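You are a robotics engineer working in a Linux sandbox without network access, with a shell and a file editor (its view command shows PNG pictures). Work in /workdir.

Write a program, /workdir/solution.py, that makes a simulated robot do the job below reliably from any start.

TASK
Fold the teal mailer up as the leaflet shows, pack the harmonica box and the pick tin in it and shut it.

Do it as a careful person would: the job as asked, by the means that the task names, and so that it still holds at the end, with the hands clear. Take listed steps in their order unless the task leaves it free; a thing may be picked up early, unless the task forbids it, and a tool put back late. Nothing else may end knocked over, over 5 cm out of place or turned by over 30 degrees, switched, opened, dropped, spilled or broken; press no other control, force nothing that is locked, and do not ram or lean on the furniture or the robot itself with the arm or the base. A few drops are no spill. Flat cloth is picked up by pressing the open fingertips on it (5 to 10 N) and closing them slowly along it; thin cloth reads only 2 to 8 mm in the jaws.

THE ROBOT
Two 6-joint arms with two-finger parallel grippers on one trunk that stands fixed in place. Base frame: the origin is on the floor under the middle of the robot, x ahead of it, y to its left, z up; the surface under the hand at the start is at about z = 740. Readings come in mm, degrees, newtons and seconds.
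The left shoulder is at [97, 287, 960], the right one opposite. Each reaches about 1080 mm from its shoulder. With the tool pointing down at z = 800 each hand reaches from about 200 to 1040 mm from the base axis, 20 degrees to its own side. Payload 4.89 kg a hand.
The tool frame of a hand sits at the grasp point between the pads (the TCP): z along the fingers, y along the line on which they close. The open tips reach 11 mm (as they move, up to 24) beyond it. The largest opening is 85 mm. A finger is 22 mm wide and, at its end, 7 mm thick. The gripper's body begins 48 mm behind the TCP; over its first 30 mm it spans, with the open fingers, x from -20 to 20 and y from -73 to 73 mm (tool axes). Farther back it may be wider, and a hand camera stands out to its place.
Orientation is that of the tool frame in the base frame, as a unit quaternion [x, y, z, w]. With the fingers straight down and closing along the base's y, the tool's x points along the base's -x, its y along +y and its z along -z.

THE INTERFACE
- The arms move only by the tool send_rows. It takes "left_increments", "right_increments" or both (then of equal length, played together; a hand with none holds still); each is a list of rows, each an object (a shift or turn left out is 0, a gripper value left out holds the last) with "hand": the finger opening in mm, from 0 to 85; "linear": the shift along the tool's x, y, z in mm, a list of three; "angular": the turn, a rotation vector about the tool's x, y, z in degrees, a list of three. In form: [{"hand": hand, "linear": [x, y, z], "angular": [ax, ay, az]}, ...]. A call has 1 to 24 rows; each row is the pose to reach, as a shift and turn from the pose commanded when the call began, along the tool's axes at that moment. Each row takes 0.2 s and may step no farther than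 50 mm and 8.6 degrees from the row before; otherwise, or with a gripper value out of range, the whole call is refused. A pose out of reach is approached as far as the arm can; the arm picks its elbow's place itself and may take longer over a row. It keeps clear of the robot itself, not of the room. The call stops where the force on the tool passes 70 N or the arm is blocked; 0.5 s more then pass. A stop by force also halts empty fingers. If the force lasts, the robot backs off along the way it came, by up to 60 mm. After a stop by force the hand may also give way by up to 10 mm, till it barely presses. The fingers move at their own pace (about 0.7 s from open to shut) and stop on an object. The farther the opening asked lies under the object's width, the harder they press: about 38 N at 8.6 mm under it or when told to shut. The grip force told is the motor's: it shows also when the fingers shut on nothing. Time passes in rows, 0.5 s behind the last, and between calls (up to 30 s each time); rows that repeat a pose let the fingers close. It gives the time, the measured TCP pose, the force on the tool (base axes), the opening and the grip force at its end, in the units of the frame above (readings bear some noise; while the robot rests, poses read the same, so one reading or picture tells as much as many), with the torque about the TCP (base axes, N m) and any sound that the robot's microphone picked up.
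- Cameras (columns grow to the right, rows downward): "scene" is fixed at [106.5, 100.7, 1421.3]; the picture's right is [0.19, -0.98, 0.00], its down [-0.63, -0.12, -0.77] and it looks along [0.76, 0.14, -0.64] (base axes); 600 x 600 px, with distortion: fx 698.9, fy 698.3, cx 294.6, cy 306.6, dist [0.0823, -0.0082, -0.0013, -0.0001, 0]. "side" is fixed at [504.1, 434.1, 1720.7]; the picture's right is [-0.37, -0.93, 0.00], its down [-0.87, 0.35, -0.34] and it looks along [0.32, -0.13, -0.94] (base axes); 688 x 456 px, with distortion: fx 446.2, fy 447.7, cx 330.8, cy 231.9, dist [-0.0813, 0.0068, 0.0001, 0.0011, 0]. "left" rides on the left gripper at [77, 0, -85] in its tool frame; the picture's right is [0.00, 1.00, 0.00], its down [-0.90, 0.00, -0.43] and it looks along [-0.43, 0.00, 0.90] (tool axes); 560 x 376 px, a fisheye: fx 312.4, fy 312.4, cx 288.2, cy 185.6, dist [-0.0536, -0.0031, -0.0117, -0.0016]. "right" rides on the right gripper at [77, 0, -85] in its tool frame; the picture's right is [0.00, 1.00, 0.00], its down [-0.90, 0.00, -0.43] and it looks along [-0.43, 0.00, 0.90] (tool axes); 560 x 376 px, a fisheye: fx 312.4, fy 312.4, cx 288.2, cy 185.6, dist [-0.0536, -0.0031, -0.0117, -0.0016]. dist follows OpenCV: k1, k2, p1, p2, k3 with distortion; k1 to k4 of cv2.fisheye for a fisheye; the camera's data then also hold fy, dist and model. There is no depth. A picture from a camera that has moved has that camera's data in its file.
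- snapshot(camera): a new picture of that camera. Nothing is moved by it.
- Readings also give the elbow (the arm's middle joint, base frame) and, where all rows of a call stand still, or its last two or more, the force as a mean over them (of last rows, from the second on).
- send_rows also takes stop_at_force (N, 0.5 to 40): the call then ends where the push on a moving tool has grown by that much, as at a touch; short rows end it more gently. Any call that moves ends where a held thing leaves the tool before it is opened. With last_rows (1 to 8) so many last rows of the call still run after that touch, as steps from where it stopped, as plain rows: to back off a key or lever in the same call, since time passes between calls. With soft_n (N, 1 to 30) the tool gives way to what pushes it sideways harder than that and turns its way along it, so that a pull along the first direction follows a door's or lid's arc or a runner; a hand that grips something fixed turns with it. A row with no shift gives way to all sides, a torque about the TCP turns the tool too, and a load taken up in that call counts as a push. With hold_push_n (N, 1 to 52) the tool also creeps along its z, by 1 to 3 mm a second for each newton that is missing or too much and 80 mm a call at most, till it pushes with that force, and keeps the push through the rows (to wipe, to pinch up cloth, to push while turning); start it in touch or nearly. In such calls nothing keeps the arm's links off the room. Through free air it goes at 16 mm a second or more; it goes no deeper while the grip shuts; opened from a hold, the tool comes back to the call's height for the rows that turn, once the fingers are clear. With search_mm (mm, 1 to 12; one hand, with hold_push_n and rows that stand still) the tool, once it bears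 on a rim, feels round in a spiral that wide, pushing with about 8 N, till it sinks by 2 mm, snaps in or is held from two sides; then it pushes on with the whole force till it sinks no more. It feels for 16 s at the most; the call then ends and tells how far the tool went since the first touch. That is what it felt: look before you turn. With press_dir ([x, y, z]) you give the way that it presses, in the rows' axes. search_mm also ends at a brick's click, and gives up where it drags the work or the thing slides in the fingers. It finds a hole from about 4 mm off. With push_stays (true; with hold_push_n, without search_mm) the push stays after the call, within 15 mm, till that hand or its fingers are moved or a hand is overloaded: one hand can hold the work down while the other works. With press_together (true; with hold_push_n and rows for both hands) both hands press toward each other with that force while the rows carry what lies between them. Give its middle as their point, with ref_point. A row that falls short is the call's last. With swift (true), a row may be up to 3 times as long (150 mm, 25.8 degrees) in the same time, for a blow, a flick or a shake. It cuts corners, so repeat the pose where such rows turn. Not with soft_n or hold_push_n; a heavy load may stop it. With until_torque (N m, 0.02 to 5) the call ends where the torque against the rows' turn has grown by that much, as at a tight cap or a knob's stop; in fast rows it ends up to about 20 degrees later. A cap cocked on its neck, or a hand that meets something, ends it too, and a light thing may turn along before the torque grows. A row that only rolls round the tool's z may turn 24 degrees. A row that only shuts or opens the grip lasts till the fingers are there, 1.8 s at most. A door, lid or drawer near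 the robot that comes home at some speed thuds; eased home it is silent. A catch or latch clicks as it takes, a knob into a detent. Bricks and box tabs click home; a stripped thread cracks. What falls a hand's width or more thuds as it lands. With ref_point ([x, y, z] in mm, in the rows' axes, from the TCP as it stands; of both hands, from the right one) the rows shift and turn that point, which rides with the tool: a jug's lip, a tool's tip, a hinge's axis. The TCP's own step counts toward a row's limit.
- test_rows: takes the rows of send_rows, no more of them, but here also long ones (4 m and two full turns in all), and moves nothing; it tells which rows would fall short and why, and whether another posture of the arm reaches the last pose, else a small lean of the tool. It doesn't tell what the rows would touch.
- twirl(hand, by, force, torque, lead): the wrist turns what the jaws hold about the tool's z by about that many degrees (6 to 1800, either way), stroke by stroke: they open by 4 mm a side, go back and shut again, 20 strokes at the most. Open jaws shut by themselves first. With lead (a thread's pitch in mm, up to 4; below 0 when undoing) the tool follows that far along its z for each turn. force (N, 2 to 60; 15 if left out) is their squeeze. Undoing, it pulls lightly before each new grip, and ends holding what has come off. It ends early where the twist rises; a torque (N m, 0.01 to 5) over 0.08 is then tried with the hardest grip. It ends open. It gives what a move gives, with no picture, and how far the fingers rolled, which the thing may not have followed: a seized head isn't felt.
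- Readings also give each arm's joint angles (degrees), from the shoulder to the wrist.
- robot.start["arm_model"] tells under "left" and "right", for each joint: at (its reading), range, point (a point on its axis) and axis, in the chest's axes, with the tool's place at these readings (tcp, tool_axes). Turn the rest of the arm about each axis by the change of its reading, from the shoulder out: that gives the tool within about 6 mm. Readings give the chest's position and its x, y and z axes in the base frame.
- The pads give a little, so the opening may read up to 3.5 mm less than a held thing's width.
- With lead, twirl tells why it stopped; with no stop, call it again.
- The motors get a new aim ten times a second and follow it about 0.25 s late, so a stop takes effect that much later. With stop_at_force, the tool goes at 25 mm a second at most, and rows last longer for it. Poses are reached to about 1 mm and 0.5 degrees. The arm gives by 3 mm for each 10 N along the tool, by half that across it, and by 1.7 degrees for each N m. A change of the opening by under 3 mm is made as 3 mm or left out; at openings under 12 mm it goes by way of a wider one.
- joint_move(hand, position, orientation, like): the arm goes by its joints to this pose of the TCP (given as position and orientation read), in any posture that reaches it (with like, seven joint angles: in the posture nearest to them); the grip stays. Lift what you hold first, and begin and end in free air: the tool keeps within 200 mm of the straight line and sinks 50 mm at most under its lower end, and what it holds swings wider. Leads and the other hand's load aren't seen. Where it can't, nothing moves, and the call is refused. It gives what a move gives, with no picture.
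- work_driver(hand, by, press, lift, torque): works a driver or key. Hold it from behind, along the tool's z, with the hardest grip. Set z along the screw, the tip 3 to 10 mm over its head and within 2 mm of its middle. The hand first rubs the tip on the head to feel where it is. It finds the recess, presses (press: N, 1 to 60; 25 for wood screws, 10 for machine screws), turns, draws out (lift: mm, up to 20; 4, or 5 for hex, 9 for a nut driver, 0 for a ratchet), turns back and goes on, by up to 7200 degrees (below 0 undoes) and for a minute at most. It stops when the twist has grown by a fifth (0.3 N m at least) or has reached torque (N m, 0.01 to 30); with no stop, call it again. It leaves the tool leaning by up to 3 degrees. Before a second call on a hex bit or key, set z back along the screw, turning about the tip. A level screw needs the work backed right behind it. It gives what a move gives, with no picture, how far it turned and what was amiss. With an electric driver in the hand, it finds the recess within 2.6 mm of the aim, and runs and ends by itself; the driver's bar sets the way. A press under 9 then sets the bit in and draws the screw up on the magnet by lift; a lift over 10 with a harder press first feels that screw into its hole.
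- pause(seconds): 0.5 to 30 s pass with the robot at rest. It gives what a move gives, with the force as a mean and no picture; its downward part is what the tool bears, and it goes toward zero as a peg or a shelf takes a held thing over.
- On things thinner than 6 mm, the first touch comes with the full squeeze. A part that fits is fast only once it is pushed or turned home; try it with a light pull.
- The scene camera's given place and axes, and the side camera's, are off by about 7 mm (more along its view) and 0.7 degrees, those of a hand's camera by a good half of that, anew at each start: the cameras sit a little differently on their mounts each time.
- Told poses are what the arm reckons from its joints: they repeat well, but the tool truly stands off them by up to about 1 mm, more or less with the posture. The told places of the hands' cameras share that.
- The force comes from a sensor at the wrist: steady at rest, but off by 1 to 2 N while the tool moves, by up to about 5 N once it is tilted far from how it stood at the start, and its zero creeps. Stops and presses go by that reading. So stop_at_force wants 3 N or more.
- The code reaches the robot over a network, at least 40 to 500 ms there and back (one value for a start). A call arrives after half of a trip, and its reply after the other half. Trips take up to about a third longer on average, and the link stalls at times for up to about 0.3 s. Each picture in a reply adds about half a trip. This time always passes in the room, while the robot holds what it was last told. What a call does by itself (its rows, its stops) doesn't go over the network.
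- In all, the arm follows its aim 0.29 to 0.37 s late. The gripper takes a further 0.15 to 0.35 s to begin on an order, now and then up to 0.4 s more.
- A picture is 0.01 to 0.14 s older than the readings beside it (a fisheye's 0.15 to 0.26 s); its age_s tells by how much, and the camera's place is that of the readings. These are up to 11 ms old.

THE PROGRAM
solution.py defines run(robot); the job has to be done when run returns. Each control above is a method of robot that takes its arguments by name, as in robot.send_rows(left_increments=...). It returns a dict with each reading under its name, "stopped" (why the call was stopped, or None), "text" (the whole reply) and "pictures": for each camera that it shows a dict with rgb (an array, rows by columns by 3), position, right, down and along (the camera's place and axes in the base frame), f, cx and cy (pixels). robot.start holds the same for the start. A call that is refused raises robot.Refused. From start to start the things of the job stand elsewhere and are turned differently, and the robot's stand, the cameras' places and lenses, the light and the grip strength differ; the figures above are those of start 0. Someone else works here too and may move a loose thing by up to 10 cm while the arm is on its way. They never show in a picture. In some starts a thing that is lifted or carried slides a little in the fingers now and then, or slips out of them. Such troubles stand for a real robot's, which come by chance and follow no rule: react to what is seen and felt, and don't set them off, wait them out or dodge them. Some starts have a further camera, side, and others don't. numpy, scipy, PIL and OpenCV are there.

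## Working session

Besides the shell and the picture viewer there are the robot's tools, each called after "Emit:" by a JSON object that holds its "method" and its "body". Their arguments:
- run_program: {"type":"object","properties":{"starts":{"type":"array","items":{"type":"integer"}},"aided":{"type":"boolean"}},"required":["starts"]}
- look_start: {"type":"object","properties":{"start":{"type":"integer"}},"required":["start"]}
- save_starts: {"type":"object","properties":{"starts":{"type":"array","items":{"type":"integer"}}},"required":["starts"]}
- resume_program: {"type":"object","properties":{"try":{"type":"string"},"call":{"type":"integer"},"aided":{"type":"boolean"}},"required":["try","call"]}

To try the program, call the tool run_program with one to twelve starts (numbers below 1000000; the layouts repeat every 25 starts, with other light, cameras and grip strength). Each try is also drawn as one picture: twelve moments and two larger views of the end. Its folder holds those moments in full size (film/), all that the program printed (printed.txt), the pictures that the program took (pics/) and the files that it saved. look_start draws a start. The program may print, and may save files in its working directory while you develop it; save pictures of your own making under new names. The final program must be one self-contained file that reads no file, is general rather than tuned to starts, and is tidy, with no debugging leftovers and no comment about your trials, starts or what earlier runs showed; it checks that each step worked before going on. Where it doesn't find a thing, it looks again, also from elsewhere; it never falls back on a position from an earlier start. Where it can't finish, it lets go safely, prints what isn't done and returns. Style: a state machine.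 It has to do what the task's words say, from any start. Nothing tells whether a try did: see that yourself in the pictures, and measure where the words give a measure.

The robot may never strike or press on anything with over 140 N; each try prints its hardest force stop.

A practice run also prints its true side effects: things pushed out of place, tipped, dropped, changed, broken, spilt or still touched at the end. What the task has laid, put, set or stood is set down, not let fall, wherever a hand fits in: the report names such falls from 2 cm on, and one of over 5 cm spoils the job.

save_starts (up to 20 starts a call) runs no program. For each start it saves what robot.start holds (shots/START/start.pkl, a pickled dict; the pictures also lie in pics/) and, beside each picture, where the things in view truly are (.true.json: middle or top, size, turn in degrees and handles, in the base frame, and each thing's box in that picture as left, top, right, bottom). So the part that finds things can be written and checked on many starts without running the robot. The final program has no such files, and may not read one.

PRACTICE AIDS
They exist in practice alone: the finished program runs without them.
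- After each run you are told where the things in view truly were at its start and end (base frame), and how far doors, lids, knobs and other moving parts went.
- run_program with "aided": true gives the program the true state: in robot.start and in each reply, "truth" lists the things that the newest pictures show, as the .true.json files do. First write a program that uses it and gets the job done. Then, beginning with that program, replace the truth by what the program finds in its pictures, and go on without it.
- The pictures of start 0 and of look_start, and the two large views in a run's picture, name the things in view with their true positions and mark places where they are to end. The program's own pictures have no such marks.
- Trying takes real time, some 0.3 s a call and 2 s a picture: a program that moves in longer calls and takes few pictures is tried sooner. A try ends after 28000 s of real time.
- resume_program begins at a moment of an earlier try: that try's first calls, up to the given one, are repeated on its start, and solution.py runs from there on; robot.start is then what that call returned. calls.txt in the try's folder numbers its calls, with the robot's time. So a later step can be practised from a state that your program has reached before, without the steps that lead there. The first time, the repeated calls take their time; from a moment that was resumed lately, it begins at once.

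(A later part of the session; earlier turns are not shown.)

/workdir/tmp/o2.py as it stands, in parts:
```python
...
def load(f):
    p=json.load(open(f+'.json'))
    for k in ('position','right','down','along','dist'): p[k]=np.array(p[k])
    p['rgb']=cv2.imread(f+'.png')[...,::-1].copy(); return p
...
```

```bash
cd /workdir; for f in runs/009_start2 runs/014_start2 runs/016_start2; do echo $f; cut -c1-190 $f/log.txt | head -36; done
```

```text
runs/009_start2
press t=12 box[0. 0. 1.] y0.0 t0 FL[ 2.3 -3.9 13.2] FR[ 0.1 -0.4 -0.8] w85.7/60.0 
dragged t=16 box[-38.9  10.6   2. ] y8.0 t0 FL[ 0.3 -0.1 -0.9] FR[ 0.2 -0.4 -0.1] w85.2/60.0 lbe=1
at wall t=21 box[0. 0. 2.] y0.0 t0 FL[ 1.9 -1.4  0.4] FR[-1.4  0.3  0.4] w30.5/0.0 
pinched t=22 box[0. 0. 2.] y0.0 t0 FL[ 2.  -1.7  1.1] FR[-1.6  0.8  0.6] w2.9/0.0 
pressed t=24 box[0. 0. 2.] y0.0 t0 FL[ 0.8 -1.   2. ] FR[ 0.6 -0.6 11. ] w2.9/0.0 
45 t=26 box[-0.2 13.6 34. ] y0.0 t44 FL[-0.7 -2.9 -1.1] FR[ 0.3  0.1 11.8] w3.1/0.0 bw=43 fw=2 l=1 row=0
back t=29 box[-1.1 53.  47. ] y-1.0 t97 FL[-0.8 -3.1  7.1] FR[-1.6  2.5 11.7] w2.9/0.0 bw=98 fw=3 l=1 row=-22
58 t=31 box[-0.5 22.2 40. ] y-1.0 t57 FL[-0.8  0.1  2.4] FR[ 1.5  1.2 11. ] w3.1/0.0 bw=56 fw=1 low=1 l=1
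R off t=33 box[ 1.1 23.4 40. ] y0.0 t55 FL[ 0.9 -0.1  0.2] FR[-1.5  0.8  0. ] w3.1/0.0 bw=54 fw=3 lbe=1 low=1 row=-5
down t=36 box[-0.6  0.8  2. ] y0.0 t0 FL[ 2.  -2.3  2.4] FR[-1.   1.   0.2] w3.1/0.0 bw=40 lbe=1 rwt2=0
front t=39 box[-0.8 -0.6  2. ] y0.0 t0 FL[ 0.5 -0.9  6.9] FR[-1.1  0.7  0.4] w3.1/0.0 bw=40 fw=94 lbe=1 llw=1 low=1 row=-1
moved t=41 box[-1.1  0.2  2. ] y0.0 t0 FL[-1.5  0.2  4.3] FR[-0.1  1.7  0.4] w3.1/0.0 bw=39 fw=94 lbe=1 llw=1
front ear t=47 box[-4.8  2.7  1. ] y2.0 t0 FL[-5.9  1.   3.4] FR[ 8.1  1.4 -0.2] w3.6/0.0 bw=39 fw=94 lbe=1 rfe=96 riw=1 rwt2=1
off t=48 box[-2.   1.3  2. ] y1.0 t0 FL[-1.5 -0.4  4.9] FR[-0.6  2.   0.2] w3.1/0.0 bw=39 fw=94 lbe=1 rfe=96 riw=1 rwt2=1
behind t=50 box[-4.2 -0.4  2. ] y1.0 t0 FL[-7.6 -5.7  5.7] FR[11.5  8.3  4.3] w3.1/0.0 bw=35 fw=94 lbe=1 rbe=-4 rfe=96 riw=1 rwt2=1
back ear t=52 box[-3.   1.5  2. ] y1.0 t0 FL[-3.  -2.   4.7] FR[1.1 2.3 0.2] w3.1/0.0 bw=49 fw=94 lbe=1 rbe=103 rfe=95 riw=1 rwt2=1
lifted t=54 box[-0.5 -2.9 20. ] y0.0 t19 FL[-0.2 -1.2  0.2] FR[-0.1  0.8  4.9] w2.9/0.0 fw=41 rfe=54 riw=1 row=-3 rwt2=1
under t=56 box[-4.8 -4.3 20. ] y0.0 t18 FL[-7.8 -3.6  0.7] FR[ 7.6  4.4 -0.3] w3.1/0.0 fw=43 rfe=54 riw=7 row=-0 rwt2=7
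30 t=57 box[-2.1  0.3  2. ] y0.0 t0 FL[-1.1 -1.9  2.8] FR[1.2 2.6 0. ] w3.1/0.0 fw=60 lbe=1 rbe=51 rfe=54 riw=10 row=23 rwt2=10
side up t=59 box[-2.1  0.3  1. ] y1.0 t0 FL[-0.6 -2.2  3.5] FR[0.6 1.  0.7] w2.9/0.0 bw=38 fw=59 lbe=1 rbe=84 rfe=86 riw=8 row=83 rwt2=9
wall up t=60 box[-1.   1.2  1. ] y0.0 t0 FL[-0.   0.4  3.5] FR[0.7 0.9 0.5] w2.9/0.0 bw=38 fw=89 lbe=1 rbe=85 rfe=89 riw=6 row=85 rwt2=7
roll60 t=62 box[-2.   1.3  1. ] y0.0 t0 FL[ 0.4 -0.1  4.5] FR[0.4 1.6 2.6] w2.9/0.0 bw=38 fw=89 lbe=1 rbe=90 rfe=90 riw=13 row=90 rwt2=43
open30 t=64 box[-2.   1.3  1. ] y0.0 t0 FL[-0.4  0.1  4.4] FR[1.3 0.5 1.3] w2.9/29.5 bw=38 fw=89 lbe=1 rbe=90 rfe=90 riw=12 row=90 rwt2=50
flat t=65 box[-1.1  0.2  1. ] y0.0 t0 FL[2.3 1.2 3.1] FR[-0.  -0.9  1.9] w2.9/30.0 bw=38 fw=89 lbe=1 rbe=87 rfe=89 riw=11 row=88 rwt2=70
open55 t=66 box[-2.1  0.3  1. ] y0.0 t0 FL[ 0.7 -0.7  3.3] FR[0.5 0.  1.4] w3.1/55.2 bw=38 fw=89 lbe=1 rbe=87 rfe=89 riw=10 row=87 rwt2=75
down t=68 box[-2.1  0.3  1. ] y0.0 t0 FL[ 1.2 -0.4  3.4] FR[-3.   0.2  3.7] w3.1/54.7 bw=38 fw=89 lbe=1 rbe=89 rfe=89 riw=62 row=89 rwt2=99
pinch45 t=69 box[-1.1  0.2  1. ] y0.0 t0 FL[2.  0.  3.3] FR[-3.8 -0.9  3.2] w3.1/45.1 bw=38 fw=89 lbe=1 rbe=89 rfe=89 riw=63 row=89 rwt2=98
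clock: 69.3
left_position: [596.1, 282.6, 798.2]
left_orientation: [0.728, -0.634, 0.198, 0.168]
left_force: [0.3, -2.0, 3.3]
left_moment: [0.0, -0.2, 0.12]
left_opening: 3.1
left_finger_force: 17.5
left_joint angles: [-13.1, 26.2, 0.0, 120.9, 144.5, 60.0, 84.1]
left_elbow: [245.0, 456.0, 1341.0]
runs/014_start2
start t=60 box[0. 0. 1.] y0.0 t0 FL[-0.   0.4  3.5] FR[0.7 0.9 0.5] w2.9/0.0 bw=38 fw=89 lbe=1 rbe=85 rfe=89 riw=6 row=85 rwt2=7
rolled t=64 box[-1.   0.1  1. ] y0.0 t0 FL[-0.3 -0.2  4.4] FR[-1.  -1.1  1.5] w2.9/56.9 bw=38 fw=89 lbe=1 rbe=89 rfe=89 riw=45 row=90 rwt2=100
pinch30 t=66 box[-0.1 -1.   1. ] y0.0 t0 FL[ 0.6 -1.   5. ] FR[-2.  -0.3  0. ] w3.1/30.0 bw=38 fw=89 lbe=1 rbe=89 rfe=89 riw=54 row=90 rwt2=99
pinch18 t=67 box[ 0.9 -1.1  1. ] y0.0 t0 FL[ 2.5 -0.8  5.1] FR[-4.7 -0.5  0. ] w3.1/21.1 bw=38 fw=89 lbe=1 rbe=88 rfe=89 riw=76 row=89 rwt2=89
pinch6 t=68 box[-0.1 -1.   1. ] y0.0 t0 FL[ 1.5 -0.3  4.4] FR[-1.1 -1.3  2.4] w3.1/9.1 bw=38 fw=89 lbe=1 rbe=89 rfe=89 riw=109 row=90 rwt2=71
away t=71 box[-0.1 -1.   1. ] y0.0 t0 FL[ 0.3 -0.6  4.8] FR[-0.4 -0.6 -0.3] w3.1/19.7 bw=38 fw=89 lbe=1 rbe=89 rfe=89 riw=100 row=90 rwt2=79
HEARD click
top t=73 box[-0.1 -1.   1. ] y0.0 t0 FL[ 0.9 -0.4  5. ] FR[-4.2 -0.   5.3] w3.1/0.0 bw=38 fw=89 lbe=1 rbe=89 rfe=89 riw=98 row=90 rwt2=81
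L open t=75 box[ 2.8 -1.4  1. ] y0.0 t0 FL[ 0.1 -0.8  0.3] FR[-0.7 -0.8  2.7] w49.7/0.0 bw=38 fw=89 lbe=1 rbe=89 rfe=89 riw=97 row=90 rwt2=82
L behind t=81 box[ 2.8 -1.4  1. ] y1.0 t0 FL[ 0.6 -1.1  0.3] FR[ 0.1 -1.   3.2] w0.0/0.0 bw=38 fw=89 lbe=1 llw=1 rbe=89 rfe=89 riw=96 row=90 rwt2=83
80 t=85 box[ 20.9 -45.3   2. ] y18.0 t0 FL[ 1.3 -0.3  0.3] FR[-0.4 -0.   0.6] w0.0/0.0 bw=63 fw=89 lbe=1 llw=1 l=2 rbe=89 rfe=89 riw=96 row=90 rwt2=83
93 t=86 box[ 27.7 -61.5   3. ] y22.0 t2 FL[1.  0.2 0.2] FR[-0.5  0.2  0.2] w0.0/0.0 bw=63 fw=89 lbe=1 llw=1 l=1 rbe=89 rfe=89 riw=96 row=90 rwt2=83
off t=88 box[ 27.7 -61.5   2. ] y22.0 t0 FL[ 0.8 -1.1 -0.3] FR[-0.3  0.   0.6] w0.0/0.0 bw=63 fw=89 lbe=1 llw=1 l=1 rbe=89 rfe=89 riw=96 row=90 rwt2=83
100 t=90 box[ 37.2 -80.    3. ] y26.0 t2 FL[-0.1 -0.9  0.3] FR[-0.6 -0.1  0.5] w0.0/0.0 bw=63 fw=89 lbe=1 llw=1 l=1 rbe=89 rfe=89 riw=96 row=90 rwt2=83
off t=92 box[ 37.2 -80.    2. ] y26.0 t0 FL[ 0.6 -1.7  0.3] FR[-0.7 -0.2  0.4] w0.0/0.0 bw=63 fw=89 lbe=1 llw=1 l=1 rbe=89 rfe=89 riw=96 row=90 rwt2=83
108 t=94 box[ 52.5 -93.2   2. ] y35.0 t0 FL[ 0.9 -0.7 -0.2] FR[-0.2 -0.1  0.4] w0.0/0.0 bw=63 fw=89 lbe=1 llw=1 l=1 rbe=89 rfe=89 riw=96 row=90 rwt2=83
off t=96 box[ 52.5 -93.2   2. ] y35.0 t0 FL[ 0.1 -1.2  0. ] FR[-0.5 -0.1  0.1] w0.0/0.0 bw=63 fw=89 lbe=1 llw=1 l=1 rbe=89 rfe=89 riw=96 row=90 rwt2=83
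later t=99 box[ 52.5 -93.2   2. ] y35.0 t0 FL[-0.3 -1.2 -0.6] FR[-0.2 -0.1  0. ] w0.0/0.0 bw=63 fw=89 lbe=1 llw=1 l=1 rbe=89 rfe=89 riw=96 row=90 rwt2=83
runs/016_start2
HEARD click
start t=73 box[0. 0. 1.] y0.0 t0 FL[ 0.9 -0.4  5. ] FR[-4.2 -0.   5.3] w3.1/0.0 bw=38 fw=89 lbe=1 rbe=89 rfe=89 riw=98 row=90 rwt2=81
behind t=78 box[-0.9 -1.4  2. ] y0.0 t0 FL[-0.2 -1.4  1.5] FR[-1.3  0.1  2. ] w2.9/10.1 bw=38 fw=90 lbe=1 rfe=89 riw=98 row=90 rwt2=81
92 t=82 box[-0.7  0.5  7. ] y1.0 t3 FL[-4.3 -0.4  3. ] FR[3.8 2.8 0.9] w3.1/0.0 bw=82 fw=91 llw=1 low=3 l=8 rfe=89 rwt2=81 tf=2
100 t=83 box[-0.7  0.5  9. ] y2.0 t4 FL[-6.2 -1.8  5.3] FR[6.6 4.1 0.4] w3.1/0.5 bw=91 fw=91 llw=1 low=4 l=7 rfe=89 rwt2=81
off t=85 box[ 1.2 -0.7  5. ] y0.0 t3 FL[ 0.7 -1.4  5.7] FR[-1.4  2.1  0.4] w2.9/0.0 bw=88 fw=90 llw=1 low=3 rfe=89 riw=98 rwt2=81
R at t=89 box[ 1.2 -0.7  5. ] y0.0 t3 FL[ 1.9 -0.6  3.4] FR[-0.6  1.1  0.4] w2.9/24.7 bw=88 fw=90 llw=1 low=2 rbe=89 rfe=89 riw=98 row=90 rwt2=81
R holds t=91 box[ 1.  -1.7  5. ] y0.0 t3 FL[ 1.8 -1.4  4.4] FR[-0.4  2.   0.6] w2.9/2.9 bw=88 fw=90 llw=1 low=2 rbe=89 rfe=89 riw=98 row=90 rwt2=81
L off t=96 box[ 0.  -1.6  5. ] y0.0 t2 FL[ 0.4 -0.4  0.5] FR[0.1 1.5 1.2] w24.7/2.9 bw=88 fw=90 rbe=89 rfe=89 riw=98 row=90 rwt2=81
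front ear t=100 box[ 1.  -1.7  5. ] y0.0 t2 FL[-0.4 -0.4  0.3] FR[0.6 0.5 0.4] w0.0/2.9 bw=88 fw=90 lfe=153 llw=1 low=2 rbe=89 rfe=89 riw=98 row=90 rwt2=81
off t=101 box[ 0.  -1.6  5. ] y0.0 t2 FL[ 1.1 -1.2 -0.1] FR[-0.5  0.8  0.3] w0.0/2.9 bw=88 fw=90 lfe=78 low=2 rbe=89 rfe=89 riw=98 row=90 rwt2=81
behind t=103 box[ 1.  -1.7  5. ] y0.0 t2 FL[-0.1 -1.1  0.8] FR[-0.6  1.   0.3] w0.0/2.9 bw=88 fw=90 llw=1 low=2 rbe=89 rfe=89 riw=98 row=90 rwt2=81
back ear t=106 box[ 1.  -1.7  5. ] y0.0 t2 FL[-0.3 -2.3  0.1] FR[0.5 1.9 0.2] w0.0/3.1 bw=88 fw=90 lbe=150 lfe=78 llw=1 low=2 rbe=89 rfe=89 riw=98 row=90 rwt2=81
off t=107 box[ 1.  -1.7  5. ] y0.0 t2 FL[ 1.2 -1.7  0.5] FR[-0.3  1.   0.2] w0.0/2.9 fw=90 lbe=76 lfe=78 llw=1 low=2 rbe=89 rfe=89 riw=98 row=90 rwt2=81
lifted t=109 box[ 2.  -1.9 45. ] y0.0 t3 FL[ 0.5 -0.9  0.4] FR[-0.2  1.2 -0.6] w0.0/2.9 bw=88 fw=90 lfe=78 rbe=89 rfe=89 riw=98 row=90 rwt2=81
under t=110 box[ 1.  -1.7 44. ] y0.0 t3 FL[ 0.2 -1.2 -0.9] FR[-0.6  1.4  0. ] w0.0/2.9 bw=88 fw=90 liw=1 low=3 lwt2=1 rbe=89 rfe=89 riw=98 row=90 rwt2=81
30 t=112 box[ 0.  -1.6  5. ] y0.0 t2 FL[ 0.6 -1.4 -0.6] FR[0.1 1.2 1. ] w0.0/3.1 bw=88 fw=89 liw=10 low=24 lwt2=11 rbe=89 rfe=89 riw=98 row=90 rwt2=81
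side up t=114 box[ 1.  -1.7  5. ] y0.0 t2 FL[-0.1 -0.8  0.4] FR[0.7 0.5 0.9] w0.0/2.9 fw=89 lbe=89 lfe=89 liw=6 llw=1 low=88 lwt2=7 rbe=89 rfe=89 riw=98 row=90 rwt2=81
rolled t=118 box[ 0.  -1.6  5. ] y0.0 t2 FL[ 0.4 -1.   0.9] FR[-1.   1.4 -0.1] w56.4/2.9 fw=90 lbe=90 lfe=90 liw=47 llw=1 low=90 lwt2=99 rbe=89 rfe=89 riw=98 row=90 rwt2=81
pinch30 t=119 box[ 0.  -1.6  5. ] y0.0 t2 FL[ 1.7 -1.7 -0.4] FR[-1.9  1.5  0.4] w30.7/2.9 bw=87 fw=90 lbe=90 lfe=90 liw=56 low=90 lwt2=99 rbe=89 rfe=89 riw=98 row=90 rwt2=81
pinch18 t=120 box[-0.9 -1.4  4. ] y0.0 t2 FL[ 3.  -0.8  1.7] FR[-2.9  2.1 -1.4] w21.1/3.1 fw=90 lbe=89 lfe=89 liw=82 llw=1 low=89 lwt2=85 rbe=89 rfe=89 riw=98 row=90 rwt2=81
pinch6 t=121 box[ 0.  -1.6  4. ] y0.0 t2 FL[ 2.4 -0.   2. ] FR[-2.8  1.8 -1.1] w9.6/3.1 fw=90 lbe=90 lfe=90 liw=109 llw=1 low=90 lwt2=71 rbe=89 rfe=89 riw=98 row=90 rwt2=81
away t=124 box[ 0.  -1.6  5. ] y0.0 t2 FL[-0.1  0.5 -0.9] FR[-0.6  1.2 -0.1] w19.9/2.9 fw=90 lbe=89 lfe=89 liw=100 llw=1 low=90 lwt2=79 rbe=89 rfe=89 riw=98 row=90 rwt2=81
HEARD click
top t=126 box[ 0.  -1.6  5. ] y0.0 t2 FL[ 3.5 -1.2  5.4] FR[-3.8  1.9 -0.7] w0.0/3.1 fw=90 lbe=89 lfe=89 liw=94 llw=1 low=90 lwt2=85 rbe=89 rfe=89 riw=98 row=90 rwt2=81
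done t=127 box[ 1.  -1.7  5. ] y0.0 t2 FL[ 0.3 -0.6  0.2] FR[-0.6  1.   0. ] w0.0/2.9 fw=90 lfe=89 liw=94 llw=1 low=90 lwt2=85 rbe=89 rfe=89 riw=98 row=90 rwt2=81
at tuck t=132 box[ 1.  -1.7  5. ] y0.0 t2 FL[-0.8 -0.2 -0.2] FR[-0.5  1.2  0.1] w40.1/2.9 bw=89 fw=90 lfe=89 llw=1 rbe=89 rfe=89 riw=98 row=90 rwt2=81 tf=1
tuck held t=134 box[ 1.  -1.7  5. ] y0.0 t2 FL[-0.6 -0.3  0.1] FR[-0.6  0.8 -0.1] w2.9/2.9 bw=89 fw=90 lfe=89 llw=1 l=1 rbe=89 rfe=89 riw=98 row=90 rwt2=81
tuck 120 t=137 box[-0.9 -1.4  5. ] y0.0 t2 FL[ 5.1 -2.5  7.7] FR[-4.5  1.9  1.7] w4.1/2.9 bw=87 fw=89 lfe=89 llw=1 lwt2=85 l=-31 rbe=89 rfe=89 riw=98 row=90 rwt2=81 tf=110
tuck free t=142 box[ 1.  -1.7  5. ] y0.0 t2 FL[-1.2 -1.9 -0.4] FR[-0.2  1.5 -0.4] w40.1/2.9 bw=91 fw=90 lfe=89 liw=94 l=1 rbe=89 rfe=89 riw=98 row=90 rwt2=81 tf=56
```

```bash
cd /workdir; python3 - <<'E'
import json,glob,pickle,numpy as np
for n in range(25):
    th={}
    for f in glob.glob(f'shots/{n}/pics/*.true.json'):
        for t in json.load(open(f))['things']: th.setdefault(t['name'],[]).append(t)
    uv=lambda c:((c[0]+c[1])/2**.5,(c[0]-c[1])/2**.5)
    pl=min((uv(t['centre'])[::-1] for t in th['yellow patch plug']))
    e=pl[0]-347
    s=pickle.load(open(f'shots/{n}/start.pkl','rb'))
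    g=lambda k:('%4.0f %4.0f %4.0f'%(uv(th[k][0]['centre'])[0],uv(th[k][0]['centre'])[1]-e,th[k][0]['yaw'])) if k in th else '      none    '
    print(n,'edge %.0f plug u %.0f'%(e,pl[1]),'| blank',g('teal mailer'),'| tin',g('pick tin'),'| harm',g('harmonica box'),'|',np.round(s['left_position']),np.round(s['right_position']),'side' in s['pictures'], s['chest position'][2])
print(set(k for n in range(25) for f in glob.glob(f'shots/{n}/pics/*.true.json') for k in [t['name'] for t in json.load(open(f))['things']] if 'teal' not in k))
E
cat tmp/o2.py tmp/edge.py
```

```text
0 edge 213 plug u 414 | blank  735  165 -124 | tin  443  165   59 | harm 1068  122 -100 | [574. 423. 977.] [ 560.  -16. 1007.] True 960.1
1 edge 213 plug u 464 | blank  830  136 -141 | tin  494  189  -22 | harm 1152  150  -66 | [ 545.  464. 1028.] [ 560.   13. 1082.] True 960.1
2 edge 164 plug u 414 | blank  776  145 -128 | tin  482  191   23 | harm 1104  203    9 | [ 429.  485. 1034.] [ 560.    4. 1043.] True 959.9
3 edge 164 plug u 414 | blank  778   92 -128 | tin  450  136 -102 | harm 1175  130 -126 | [ 386.  524. 1009.] [ 560.   31. 1018.] True 960.0
4 edge 164 plug u 414 | blank  805  165 -105 | tin  461  210 -159 | harm 1138  193 -125 | [ 435.  479. 1024.] [ 560.  -18. 1022.] True 959.8
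5 edge 164 plug u 414 | blank  782  136 -155 | tin  452  196   31 | harm 1132  182  164 | [ 414.  497. 1045.] [631. -32. 988.] True 960.0
6 edge 213 plug u 414 | blank  820  173  150 | tin  501  170   -4 | harm 1115  196  176 | [ 579.  495. 1031.] [561.  -0. 992.] True 960.0
7 edge 213 plug u 414 | blank  750  157  176 | tin  458  211   55 | harm 1071  165  144 | [ 568.  403. 1040.] [ 560.    3. 1010.] True 960.2
8 edge 213 plug u 414 | blank  730  186  -69 | tin  463  127   83 | harm 1146   78  104 | [526. 536. 997.] [560. -25. 982.] True 960.2
9 edge 164 plug u 414 | blank  772  197  -85 | tin  475  176   -5 | harm 1109  214   70 | [ 508.  487. 1057.] [ 560.   23. 1052.] True 960.0
10 edge 164 plug u 414 | blank  786  153 -115 | tin  440  128   -8 | harm 1147  189  164 | [ 456.  548. 1065.] [ 559.   45. 1059.] True 960.0
11 edge 213 plug u 414 | blank  737  108 -141 | tin  447  189 -162 | harm 1134  128  -22 | [516. 531. 980.] [561.  -5. 979.] True 959.9
12 edge 164 plug u 414 | blank  776  138 -176 | tin  502  148   68 | harm 1132  181  -70 | [ 478.  500. 1000.] [472.  49. 975.] True 960.0
13 edge 164 plug u 414 | blank  718  165   97 | tin  441  203  -13 | harm 1114  132   18 | [ 497.  419. 1006.] [592. -58. 986.] True 960.0
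14 edge 163 plug u 465 | blank  799  148 -142 | tin  489  146  -85 | harm 1102  192  -84 | [ 537.  573. 1067.] [559.  37. 983.] True 960.0
15 edge 213 plug u 414 | blank  770  133 -149 | tin  502  176  100 | harm 1126  208   -3 | [ 496.  433. 1038.] [613. -55. 978.] True 960.0
16 edge 164 plug u 414 | blank  699  163  165 | tin  442  164  148 | harm 1102  140  115 | [ 554.  449. 1043.] [558. -48. 997.] True 960.0
17 edge 113 plug u 465 | blank  831  155 -167 | tin  470  197  -86 | harm 1163  187   70 | [428. 502. 993.] [ 560.  -16. 1064.] True 960.0
18 edge 164 plug u 414 | blank  748  148 -150 | tin  537  206    5 | harm 1080  209   -8 | [456. 458. 983.] [ 559.  -43. 1047.] True 959.8
19 edge 164 plug u 414 | blank  774  199  176 | tin  438  178  -90 | harm 1086  150 -160 | [ 430.  482. 1071.] [ 560.   10. 1065.] True 959.9
20 edge 164 plug u 414 | blank  811  112 -136 | tin  468  213 -120 | harm 1093  207  167 | [ 552.  544. 1012.] [560.  21. 978.] True 960.0
21 edge 213 plug u 414 | blank  790  106 -107 | tin  477  147 -152 | harm 1149  188 -146 | [ 520.  584. 1070.] [ 560.  -10. 1068.] True 960.0
22 edge 164 plug u 414 | blank  795  183 -165 | tin  481  172  108 | harm 1131  143   88 | [ 613.  525. 1057.] [ 559.  -48. 1056.] True 960.0
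23 edge 164 plug u 414 | blank  801  172  164 | tin  518  166 -115 | harm 1131  205  -79 | [ 447.  502. 1033.] [560.  27. 987.] True 960.3
24 edge 164 plug u 414 | blank  759  117 -159 | tin  518  209  -26 | harm 1087  209 -180 | [ 467.  422. 1073.] [ 473.   27. 1082.] True 960.1
{'harmonica box', 'purple patch lead', 'yellow patch lead', 'blue patch plug', 'purple patch plug', 'yellow patch plug', 'pick tin', 'blue patch lead'}
import sys,json; sys.path.insert(0,'/workdir/dev')
from lib0 import *
def load(f):
    p=json.load(open(f+'.json'))
    for k in ('position','right','down','along','dist'): p[k]=np.array(p[k])
    p['rgb']=cv2.imread(f+'.png')[...,::-1].copy(); return p
def ortho(p,B,x0,x1,y0,y1,s,z=2.8):
    X,Y=np.meshgrid(np.arange(x0,x1,1/s),np.arange(y1,y0,-1/s))
    uv=project(p,app(B,np.stack([X,Y,np.full_like(X,z)],-1))).astype(np.float32)
    return cv2.remap(p['rgb'],uv[...,0],uv[...,1],cv2.INTER_CUBIC)
if __name__=='__main__':
    B=T(rot(Z,-124),(787,253,740))
    ims=[ortho(load(f'runs/003_start0/pics/{n:03d}_left'),B,-240,240,-130,270,1.3) for n in (3,6,8,10,13,15)]
    cv2.imwrite('tmp/a.png',np.vstack([np.hstack(ims[:3]),np.hstack(ims[3:])])[...,::-1])
import sys,glob,json,os; sys.path[:0]=['/workdir/dev','/workdir/tmp']
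from lib0 import *; from o2 import load,ortho
ims=[]
B=T(rot(Z,-135),(0,0,740))
for n in range(0,8):
    th={}
    for f in glob.glob(f'shots/{n}/pics/*.true.json'):
        for t in json.load(open(f))['things']: th.setdefault(t['name'],[]).append(t)
    def uv(c): return round((c[0]+c[1])/2**.5),round((c[0]-c[1])/2**.5)
    print(n,{k:sorted({uv(t['centre']) for t in v}) for k,v in th.items() if ('plug' in k or 'leaflet' in k) and 'centre' in v[0]})
    for c in ('scene','left'):
        im=ortho(load(f'shots/{n}/pics/000_{c}'),B,-1300,-100,100,800,.4,0)
        if 'yellow patch plug' in th:
            e=min(uv(t['centre'])[1] for t in th['yellow patch plug'])-347
            cv2.line(im,(0,int((800-e)*.4)),(480,int((800-e)*.4)),(255,0,0),1)
        ims.append(im)
cv2.imwrite('tmp/a.png',np.vstack([np.hstack(ims[i:i+4]) for i in range(0,16,4)])[...,::-1])
```

```bash
cd /workdir; ls; ls dev runs | head -100
```

```text
dev
pics
runs
shots
solution.py
start0
tmp
dev:
chk.py
e1.py
e2.py
e3.py
e4.py
lib0.py
mock.py
model.py
x1.py
x10.py
x2.py
x3.py
x4.py
x5.py
x6.py
x7.py
x8.py
x9.py

runs:
003_start0
004_start0
004_start25
004_start50
005_start0
005_start25
005_start50
006_start0
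006_start25
006_start50
007_start25
008_start0
008_start13
008_start25
008_start50
009_start0
009_start2
009_start25
010_start2
011_start2
012_start2
013_start2
014_start2
015_start10
015_start15
015_start4
015_start7
016_start2
017_start2
018_start2
019_start2
020_start2
021_start2
022_start2
023_start2
```

```bash
cd /workdir; cat dev/lib0.py
```

```text
import math, time, pickle
import numpy as np, cv2
from scipy.spatial.transform import Rotation as Rot
np.set_printoptions(precision=1,suppress=True,linewidth=200)
HANDS=('left','right')
Z=np.array([0,0,1.])
def V(*a): return np.array(a,float)
def unit(v):
    v=np.asarray(v,float); return v/np.linalg.norm(v)
def rot(axis,deg): return Rot.from_rotvec(unit(axis)*math.radians(deg)).as_matrix()
def T(R=np.eye(3),p=(0,0,0)):
    M=np.eye(4); M[:3,:3]=R; M[:3,3]=p; return M
def inv(M): return T(M[:3,:3].T,-M[:3,:3].T@M[:3,3])
def app(M,P): return np.asarray(P,float)@M[:3,:3].T+M[:3,3]
def rotvec(R): return np.degrees(Rot.from_matrix(R).as_rotvec())
def axes(z,x):
    z=unit(z); x=np.asarray(x,float); x=unit(x-z*(x@z)); return np.column_stack([x,np.cross(z,x),z])
def blend(A,B,t):
    return T(A[:3,:3]@Rot.from_rotvec(t*Rot.from_matrix(A[:3,:3].T@B[:3,:3]).as_rotvec()).as_matrix(),A[:3,3]*(1-t)+B[:3,3]*t)
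def tipz(w): return -32.8+math.sqrt(57.5**2-(w/2-5.7)**2)
def project(p,P):
    d=np.asarray(P,float)-p['position']
    x=d@p['right'];y=d@p['down'];z=d@p['along']
    k=p['dist']
    if p['model']=='fisheye':
        r=np.hypot(x,y)+1e-9; t=np.arctan2(r,z); t2=t*t
        td=t*(1+k[0]*t2+k[1]*t2**2+k[2]*t2**3+k[3]*t2**4)
        u=x/r*td;v=y/r*td
    else:
        a=x/z;b=y/z;r2=a*a+b*b;f=1+k[0]*r2+k[1]*r2**2+k[4]*r2**3
        u=a*f+2*k[2]*a*b+k[3]*(r2+2*a*a); v=b*f+k[2]*(r2+2*b*b)+2*k[3]*a*b
    return np.stack([p['f']*u+p['cx'],p['fy']*v+p['cy']],-1)
LIM=np.array([[-170,170],[-95,112],[2,164],[-66,273],[-170,170],[-175,175]],float)
def ik(h,M):
    s=1 if h=='left' else -1
    base=V(60,420*s,960); zt=M[:3,2]; W=M[:3,3]-242*zt-base
    phi=math.atan2(W[1],W[0])+s*math.asin(min(1,134/math.hypot(W[0],W[1])))
    e=V(math.cos(phi),math.sin(phi),0); n=V(-e[1],e[0],0)
    sd=zt@n; a5=np.cross(unit(zt-sd*n),n); W1=W-100*a5
    re,rz=W1@e,W1[2]; d=math.hypot(re,rz)
    q4=math.acos(np.clip((d*d-425**2-392**2)/(2*425*392),-1,1))
    q2=math.atan2(re,rz)-math.atan2(392*math.sin(q4),425+392*math.cos(q4))
    th=math.atan2(a5@e,a5[2])
    if th<-math.pi/2: th+=2*math.pi
    q7=-s*math.atan2(np.cross(-a5,M[:3,0])@zt,-a5@M[:3,0])
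    q=np.degrees([-s*phi,q2,q4,math.pi/2+q2+q4-th,math.pi/2+s*math.asin(sd),q7])
    sh=base-138*s*n; e1=sh+425*(math.sin(q2)*e+math.cos(q2)*Z); e2=e1+131*s*n
    w0=e2+392*(math.sin(q2+q4)*e+math.cos(q2+q4)*Z); w1=w0-127*s*n
    return q,817-d,[sh,e1,e2,w0,w1,w1+100*a5]
class Bot:
    def __init__(s,robot):
        s.r=robot; s.last=robot.start; s.truth={}
        s.cmd={h:s.pose(h) for h in HANDS}
        s.take(robot.start); s.n=0
    def pose(s,h):
        return T(Rot.from_quat(s.last[h+'_orientation']).as_matrix(),s.last[h+'_position'])
    def take(s,r):
        s.last={**s.last,**r}
        tr=r.get('truth')
        if r.get('heard'): print('HEARD',r['heard']); log('HEARD',r['heard'])
        if tr:
            if isinstance(tr,dict): tr=tr.get('things',[])
            s.fresh={t['name']:t for t in tr}
            s.truth.update(s.fresh)
        return r
    def angles(s):
        return {n[12:]:t['now'] for n,t in s.fresh.items() if 'now' in t and abs(t['now'])>0.4}
    def box(s):
        m=s.truth['teal mailer']; return T(rot(Z,m['yaw']),(m['centre'][0],m['centre'][1],740))
    def snap(s,c):
        r=s.take(s.r.snapshot(camera=c)); return r['pictures'][c]
    def move(s,paths,grip=None,mm=45,deg=8,**kw):
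        grip=grip or {}
        n=max(len(v) for v in paths.values())
        paths={h:[s.cmd[h]]+list(v)+[v[-1]]*(n-len(v)) for h,v in paths.items()}
        rows={h:[] for h in paths}
        for i in range(n):
            k=1
            for h,v in paths.items():
                D=inv(v[i])@v[i+1]
                k=max(k,math.ceil(np.linalg.norm(D[:3,3])/mm),math.ceil(np.linalg.norm(rotvec(D[:3,:3]))/deg))
            for h,v in paths.items():
                rows[h]+=[blend(v[i],v[i+1],(j+1)/k) for j in range(k)]
        N=len(next(iter(rows.values())))
        for h in rows:
            for M in rows[h]:
                q,sl,_=ik(h,M)
                if sl<3 or (q<LIM[:,0]).any() or (q>LIM[:,1]).any(): print('IK?',h,q,sl); break
        for a in range(0,N,24):
            args={}
            for h in rows:
                out=[]
                for M in rows[h][a:a+24]:
                    D=inv(s.cmd[h])@M
                    row={'linear':[float(x) for x in D[:3,3]],'angular':[float(x) for x in rotvec(D[:3,:3])]}
                    if h in grip and a==0: row['hand']=float(grip[h])
                    out.append(row)
                args[h+'_increments']=out
            r=s.take(s.r.send_rows(**args,**kw))
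            for h in rows: s.cmd[h]=rows[h][a:a+24][-1]
            short=[k for k in r if 'out of reach' in k]
            if r['stopped'] or short:
                print('stopped:',(r['stopped'] or '')[:70],[r[k] for k in short])
                for h in rows: s.cmd[h]=s.pose(h)
                return r
        return r
    def rep(s,tag,h):
        B=s.box(); P=inv(B)@s.pose(h); C=inv(B)@s.cmd[h]
        print(tag,h,'t=%.1f'%s.last['clock'],'pos',P[:3,3],'err',P[:3,3]-C[:3,3],'F',B[:3,:3].T@s.last[h+'_force'],'w',s.last[h+'_opening'],s.angles())
def tool(B,tip,z,x,w=0,off=(0,0)):
    R=axes(z,x); return B@T(R,np.asarray(tip,float)-R@V(off[0],off[1],tipz(w)))
def cs(a): return math.cos(math.radians(a)),math.sin(math.radians(a))
def poke(B,p,z,x,d,w=0):
    R=axes(z,x); l=R.T@unit(d)
    off=(11*np.clip(l[0]*8,-1,1),(7+w/2)*np.clip(l[1]*8,-1,1))
    return tool(B,p,z,x,w,off)
X=V(1,0,0); Y=V(0,1,0)
TB=T(rot(Z,-135),(0,0,740))
def about(c,axis,deg):
    R=rot(axis,deg); c=np.asarray(c,float); return T(R,c-R@c)
def shift(*p): return T(np.eye(3),p)
def steps(a,b,d):
    return np.linspace(a,b,max(1,math.ceil(abs(b-a)/d))+1)[1:]
def yaw(M): return math.degrees(math.atan2(M[1,0],M[0,0]))
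def wrap(a): return (a+180)%360-180
def down(p,a,w=0): return tool(np.eye(4),p,-Z,rot(Z,a)@X,w)
def touch(p,R,n,w=0):
    l=R.T@unit(n); k=np.clip(l*8,-1,1)
    return T(R,np.asarray(p,float)-R@V(11*k[0],(7+w/2)*k[1],tipz(w)))
def FR(a): return about((0,-45.5,1.5),-X,a)
def BK(a): return about((0,45.5,1.5),X,a)
LOG=[]
def log(*a):
    open('log.txt','a').write(' '.join(str(x) for x in a)+'\n')
def short(b):
    return ' '.join('%s=%.0f'%(''.join(w[0] for w in k.split())+('2' if 'top' in k else ''),v) for k,v in sorted(b.angles().items()) if not (80<v<100 and ('wall' in k or 'ear' in k)))
def say(b,tag,B=None,out=False):
    m=b.truth['teal mailer']; B=b.box() if B is None else B; R=B[:3,:3].T
    t='%s t=%.0f box%s y%.1f t%s FL%s FR%s w%.1f/%.1f %s'%(tag,b.last['clock'],app(inv(B),m['centre']),wrap(m['yaw']-yaw(B)),m['tilt'],R@b.last['left_force'],R@b.last['right_force'],b.last['left_opening'],b.last['right_opening'],short(b))
    log(t)
    if out: print(t)
def prepare(b,D=58,U=560):
    edge=round(min((t['centre'][0]-t['centre'][1])/2**.5 for t in b.r.start['truth'] if t['name']=='yellow patch plug')-347)
    b.edge=edge
    tin=b.truth['pick tin']; a=wrap(tin['yaw']-200); a=200+(a+90)%180-90
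    c=V(*tin['centre'][:2],743); park=app(TB,(-280,edge+230,3))
    G=lambda p,a,z:down(p+z*Z,a,39)
    B=b.box(); goal=TB@shift(-U,edge+D,0); turn=wrap(yaw(goal)-yaw(B))
    P=lambda B,z:B@down((0,50,3+z),180+turn/2-yaw(goal),85)
    b.move({'right':[G(c,a,70),G(c,a,0),G(c,a,0)],'left':[P(B,150)]},{'right':70,'left':85})
    b.move({'right':[G(c,a,0)]*2},{'right':33})
    b.move({'right':[G(c,a,30),G(park,225,30),G(park,225,5),G(park,225,0),G(park,225,0)]})
    b.move({'right':[G(park,225,0)]},{'right':60})
    b.move({'right':[G(park,225,160)],'left':[P(B,10)]})
    def at(p,a): return T(rot(Z,a),app(TB,(p[0],edge+p[1],0)))@shift(0,-50,0)
    mid=(-U-35,D+40)
    b.move({'left':[P(B,0),P(B,-6),P(B,-6)]}); say(b,'press')
    b.move({'left':[P(at(mid,yaw(B)),-6),P(at(mid,yaw(goal)),-6),P(goal,-6),P(goal,-6),P(goal,60)]},mm=25,deg=6); say(b,'dragged',goal,True)
```

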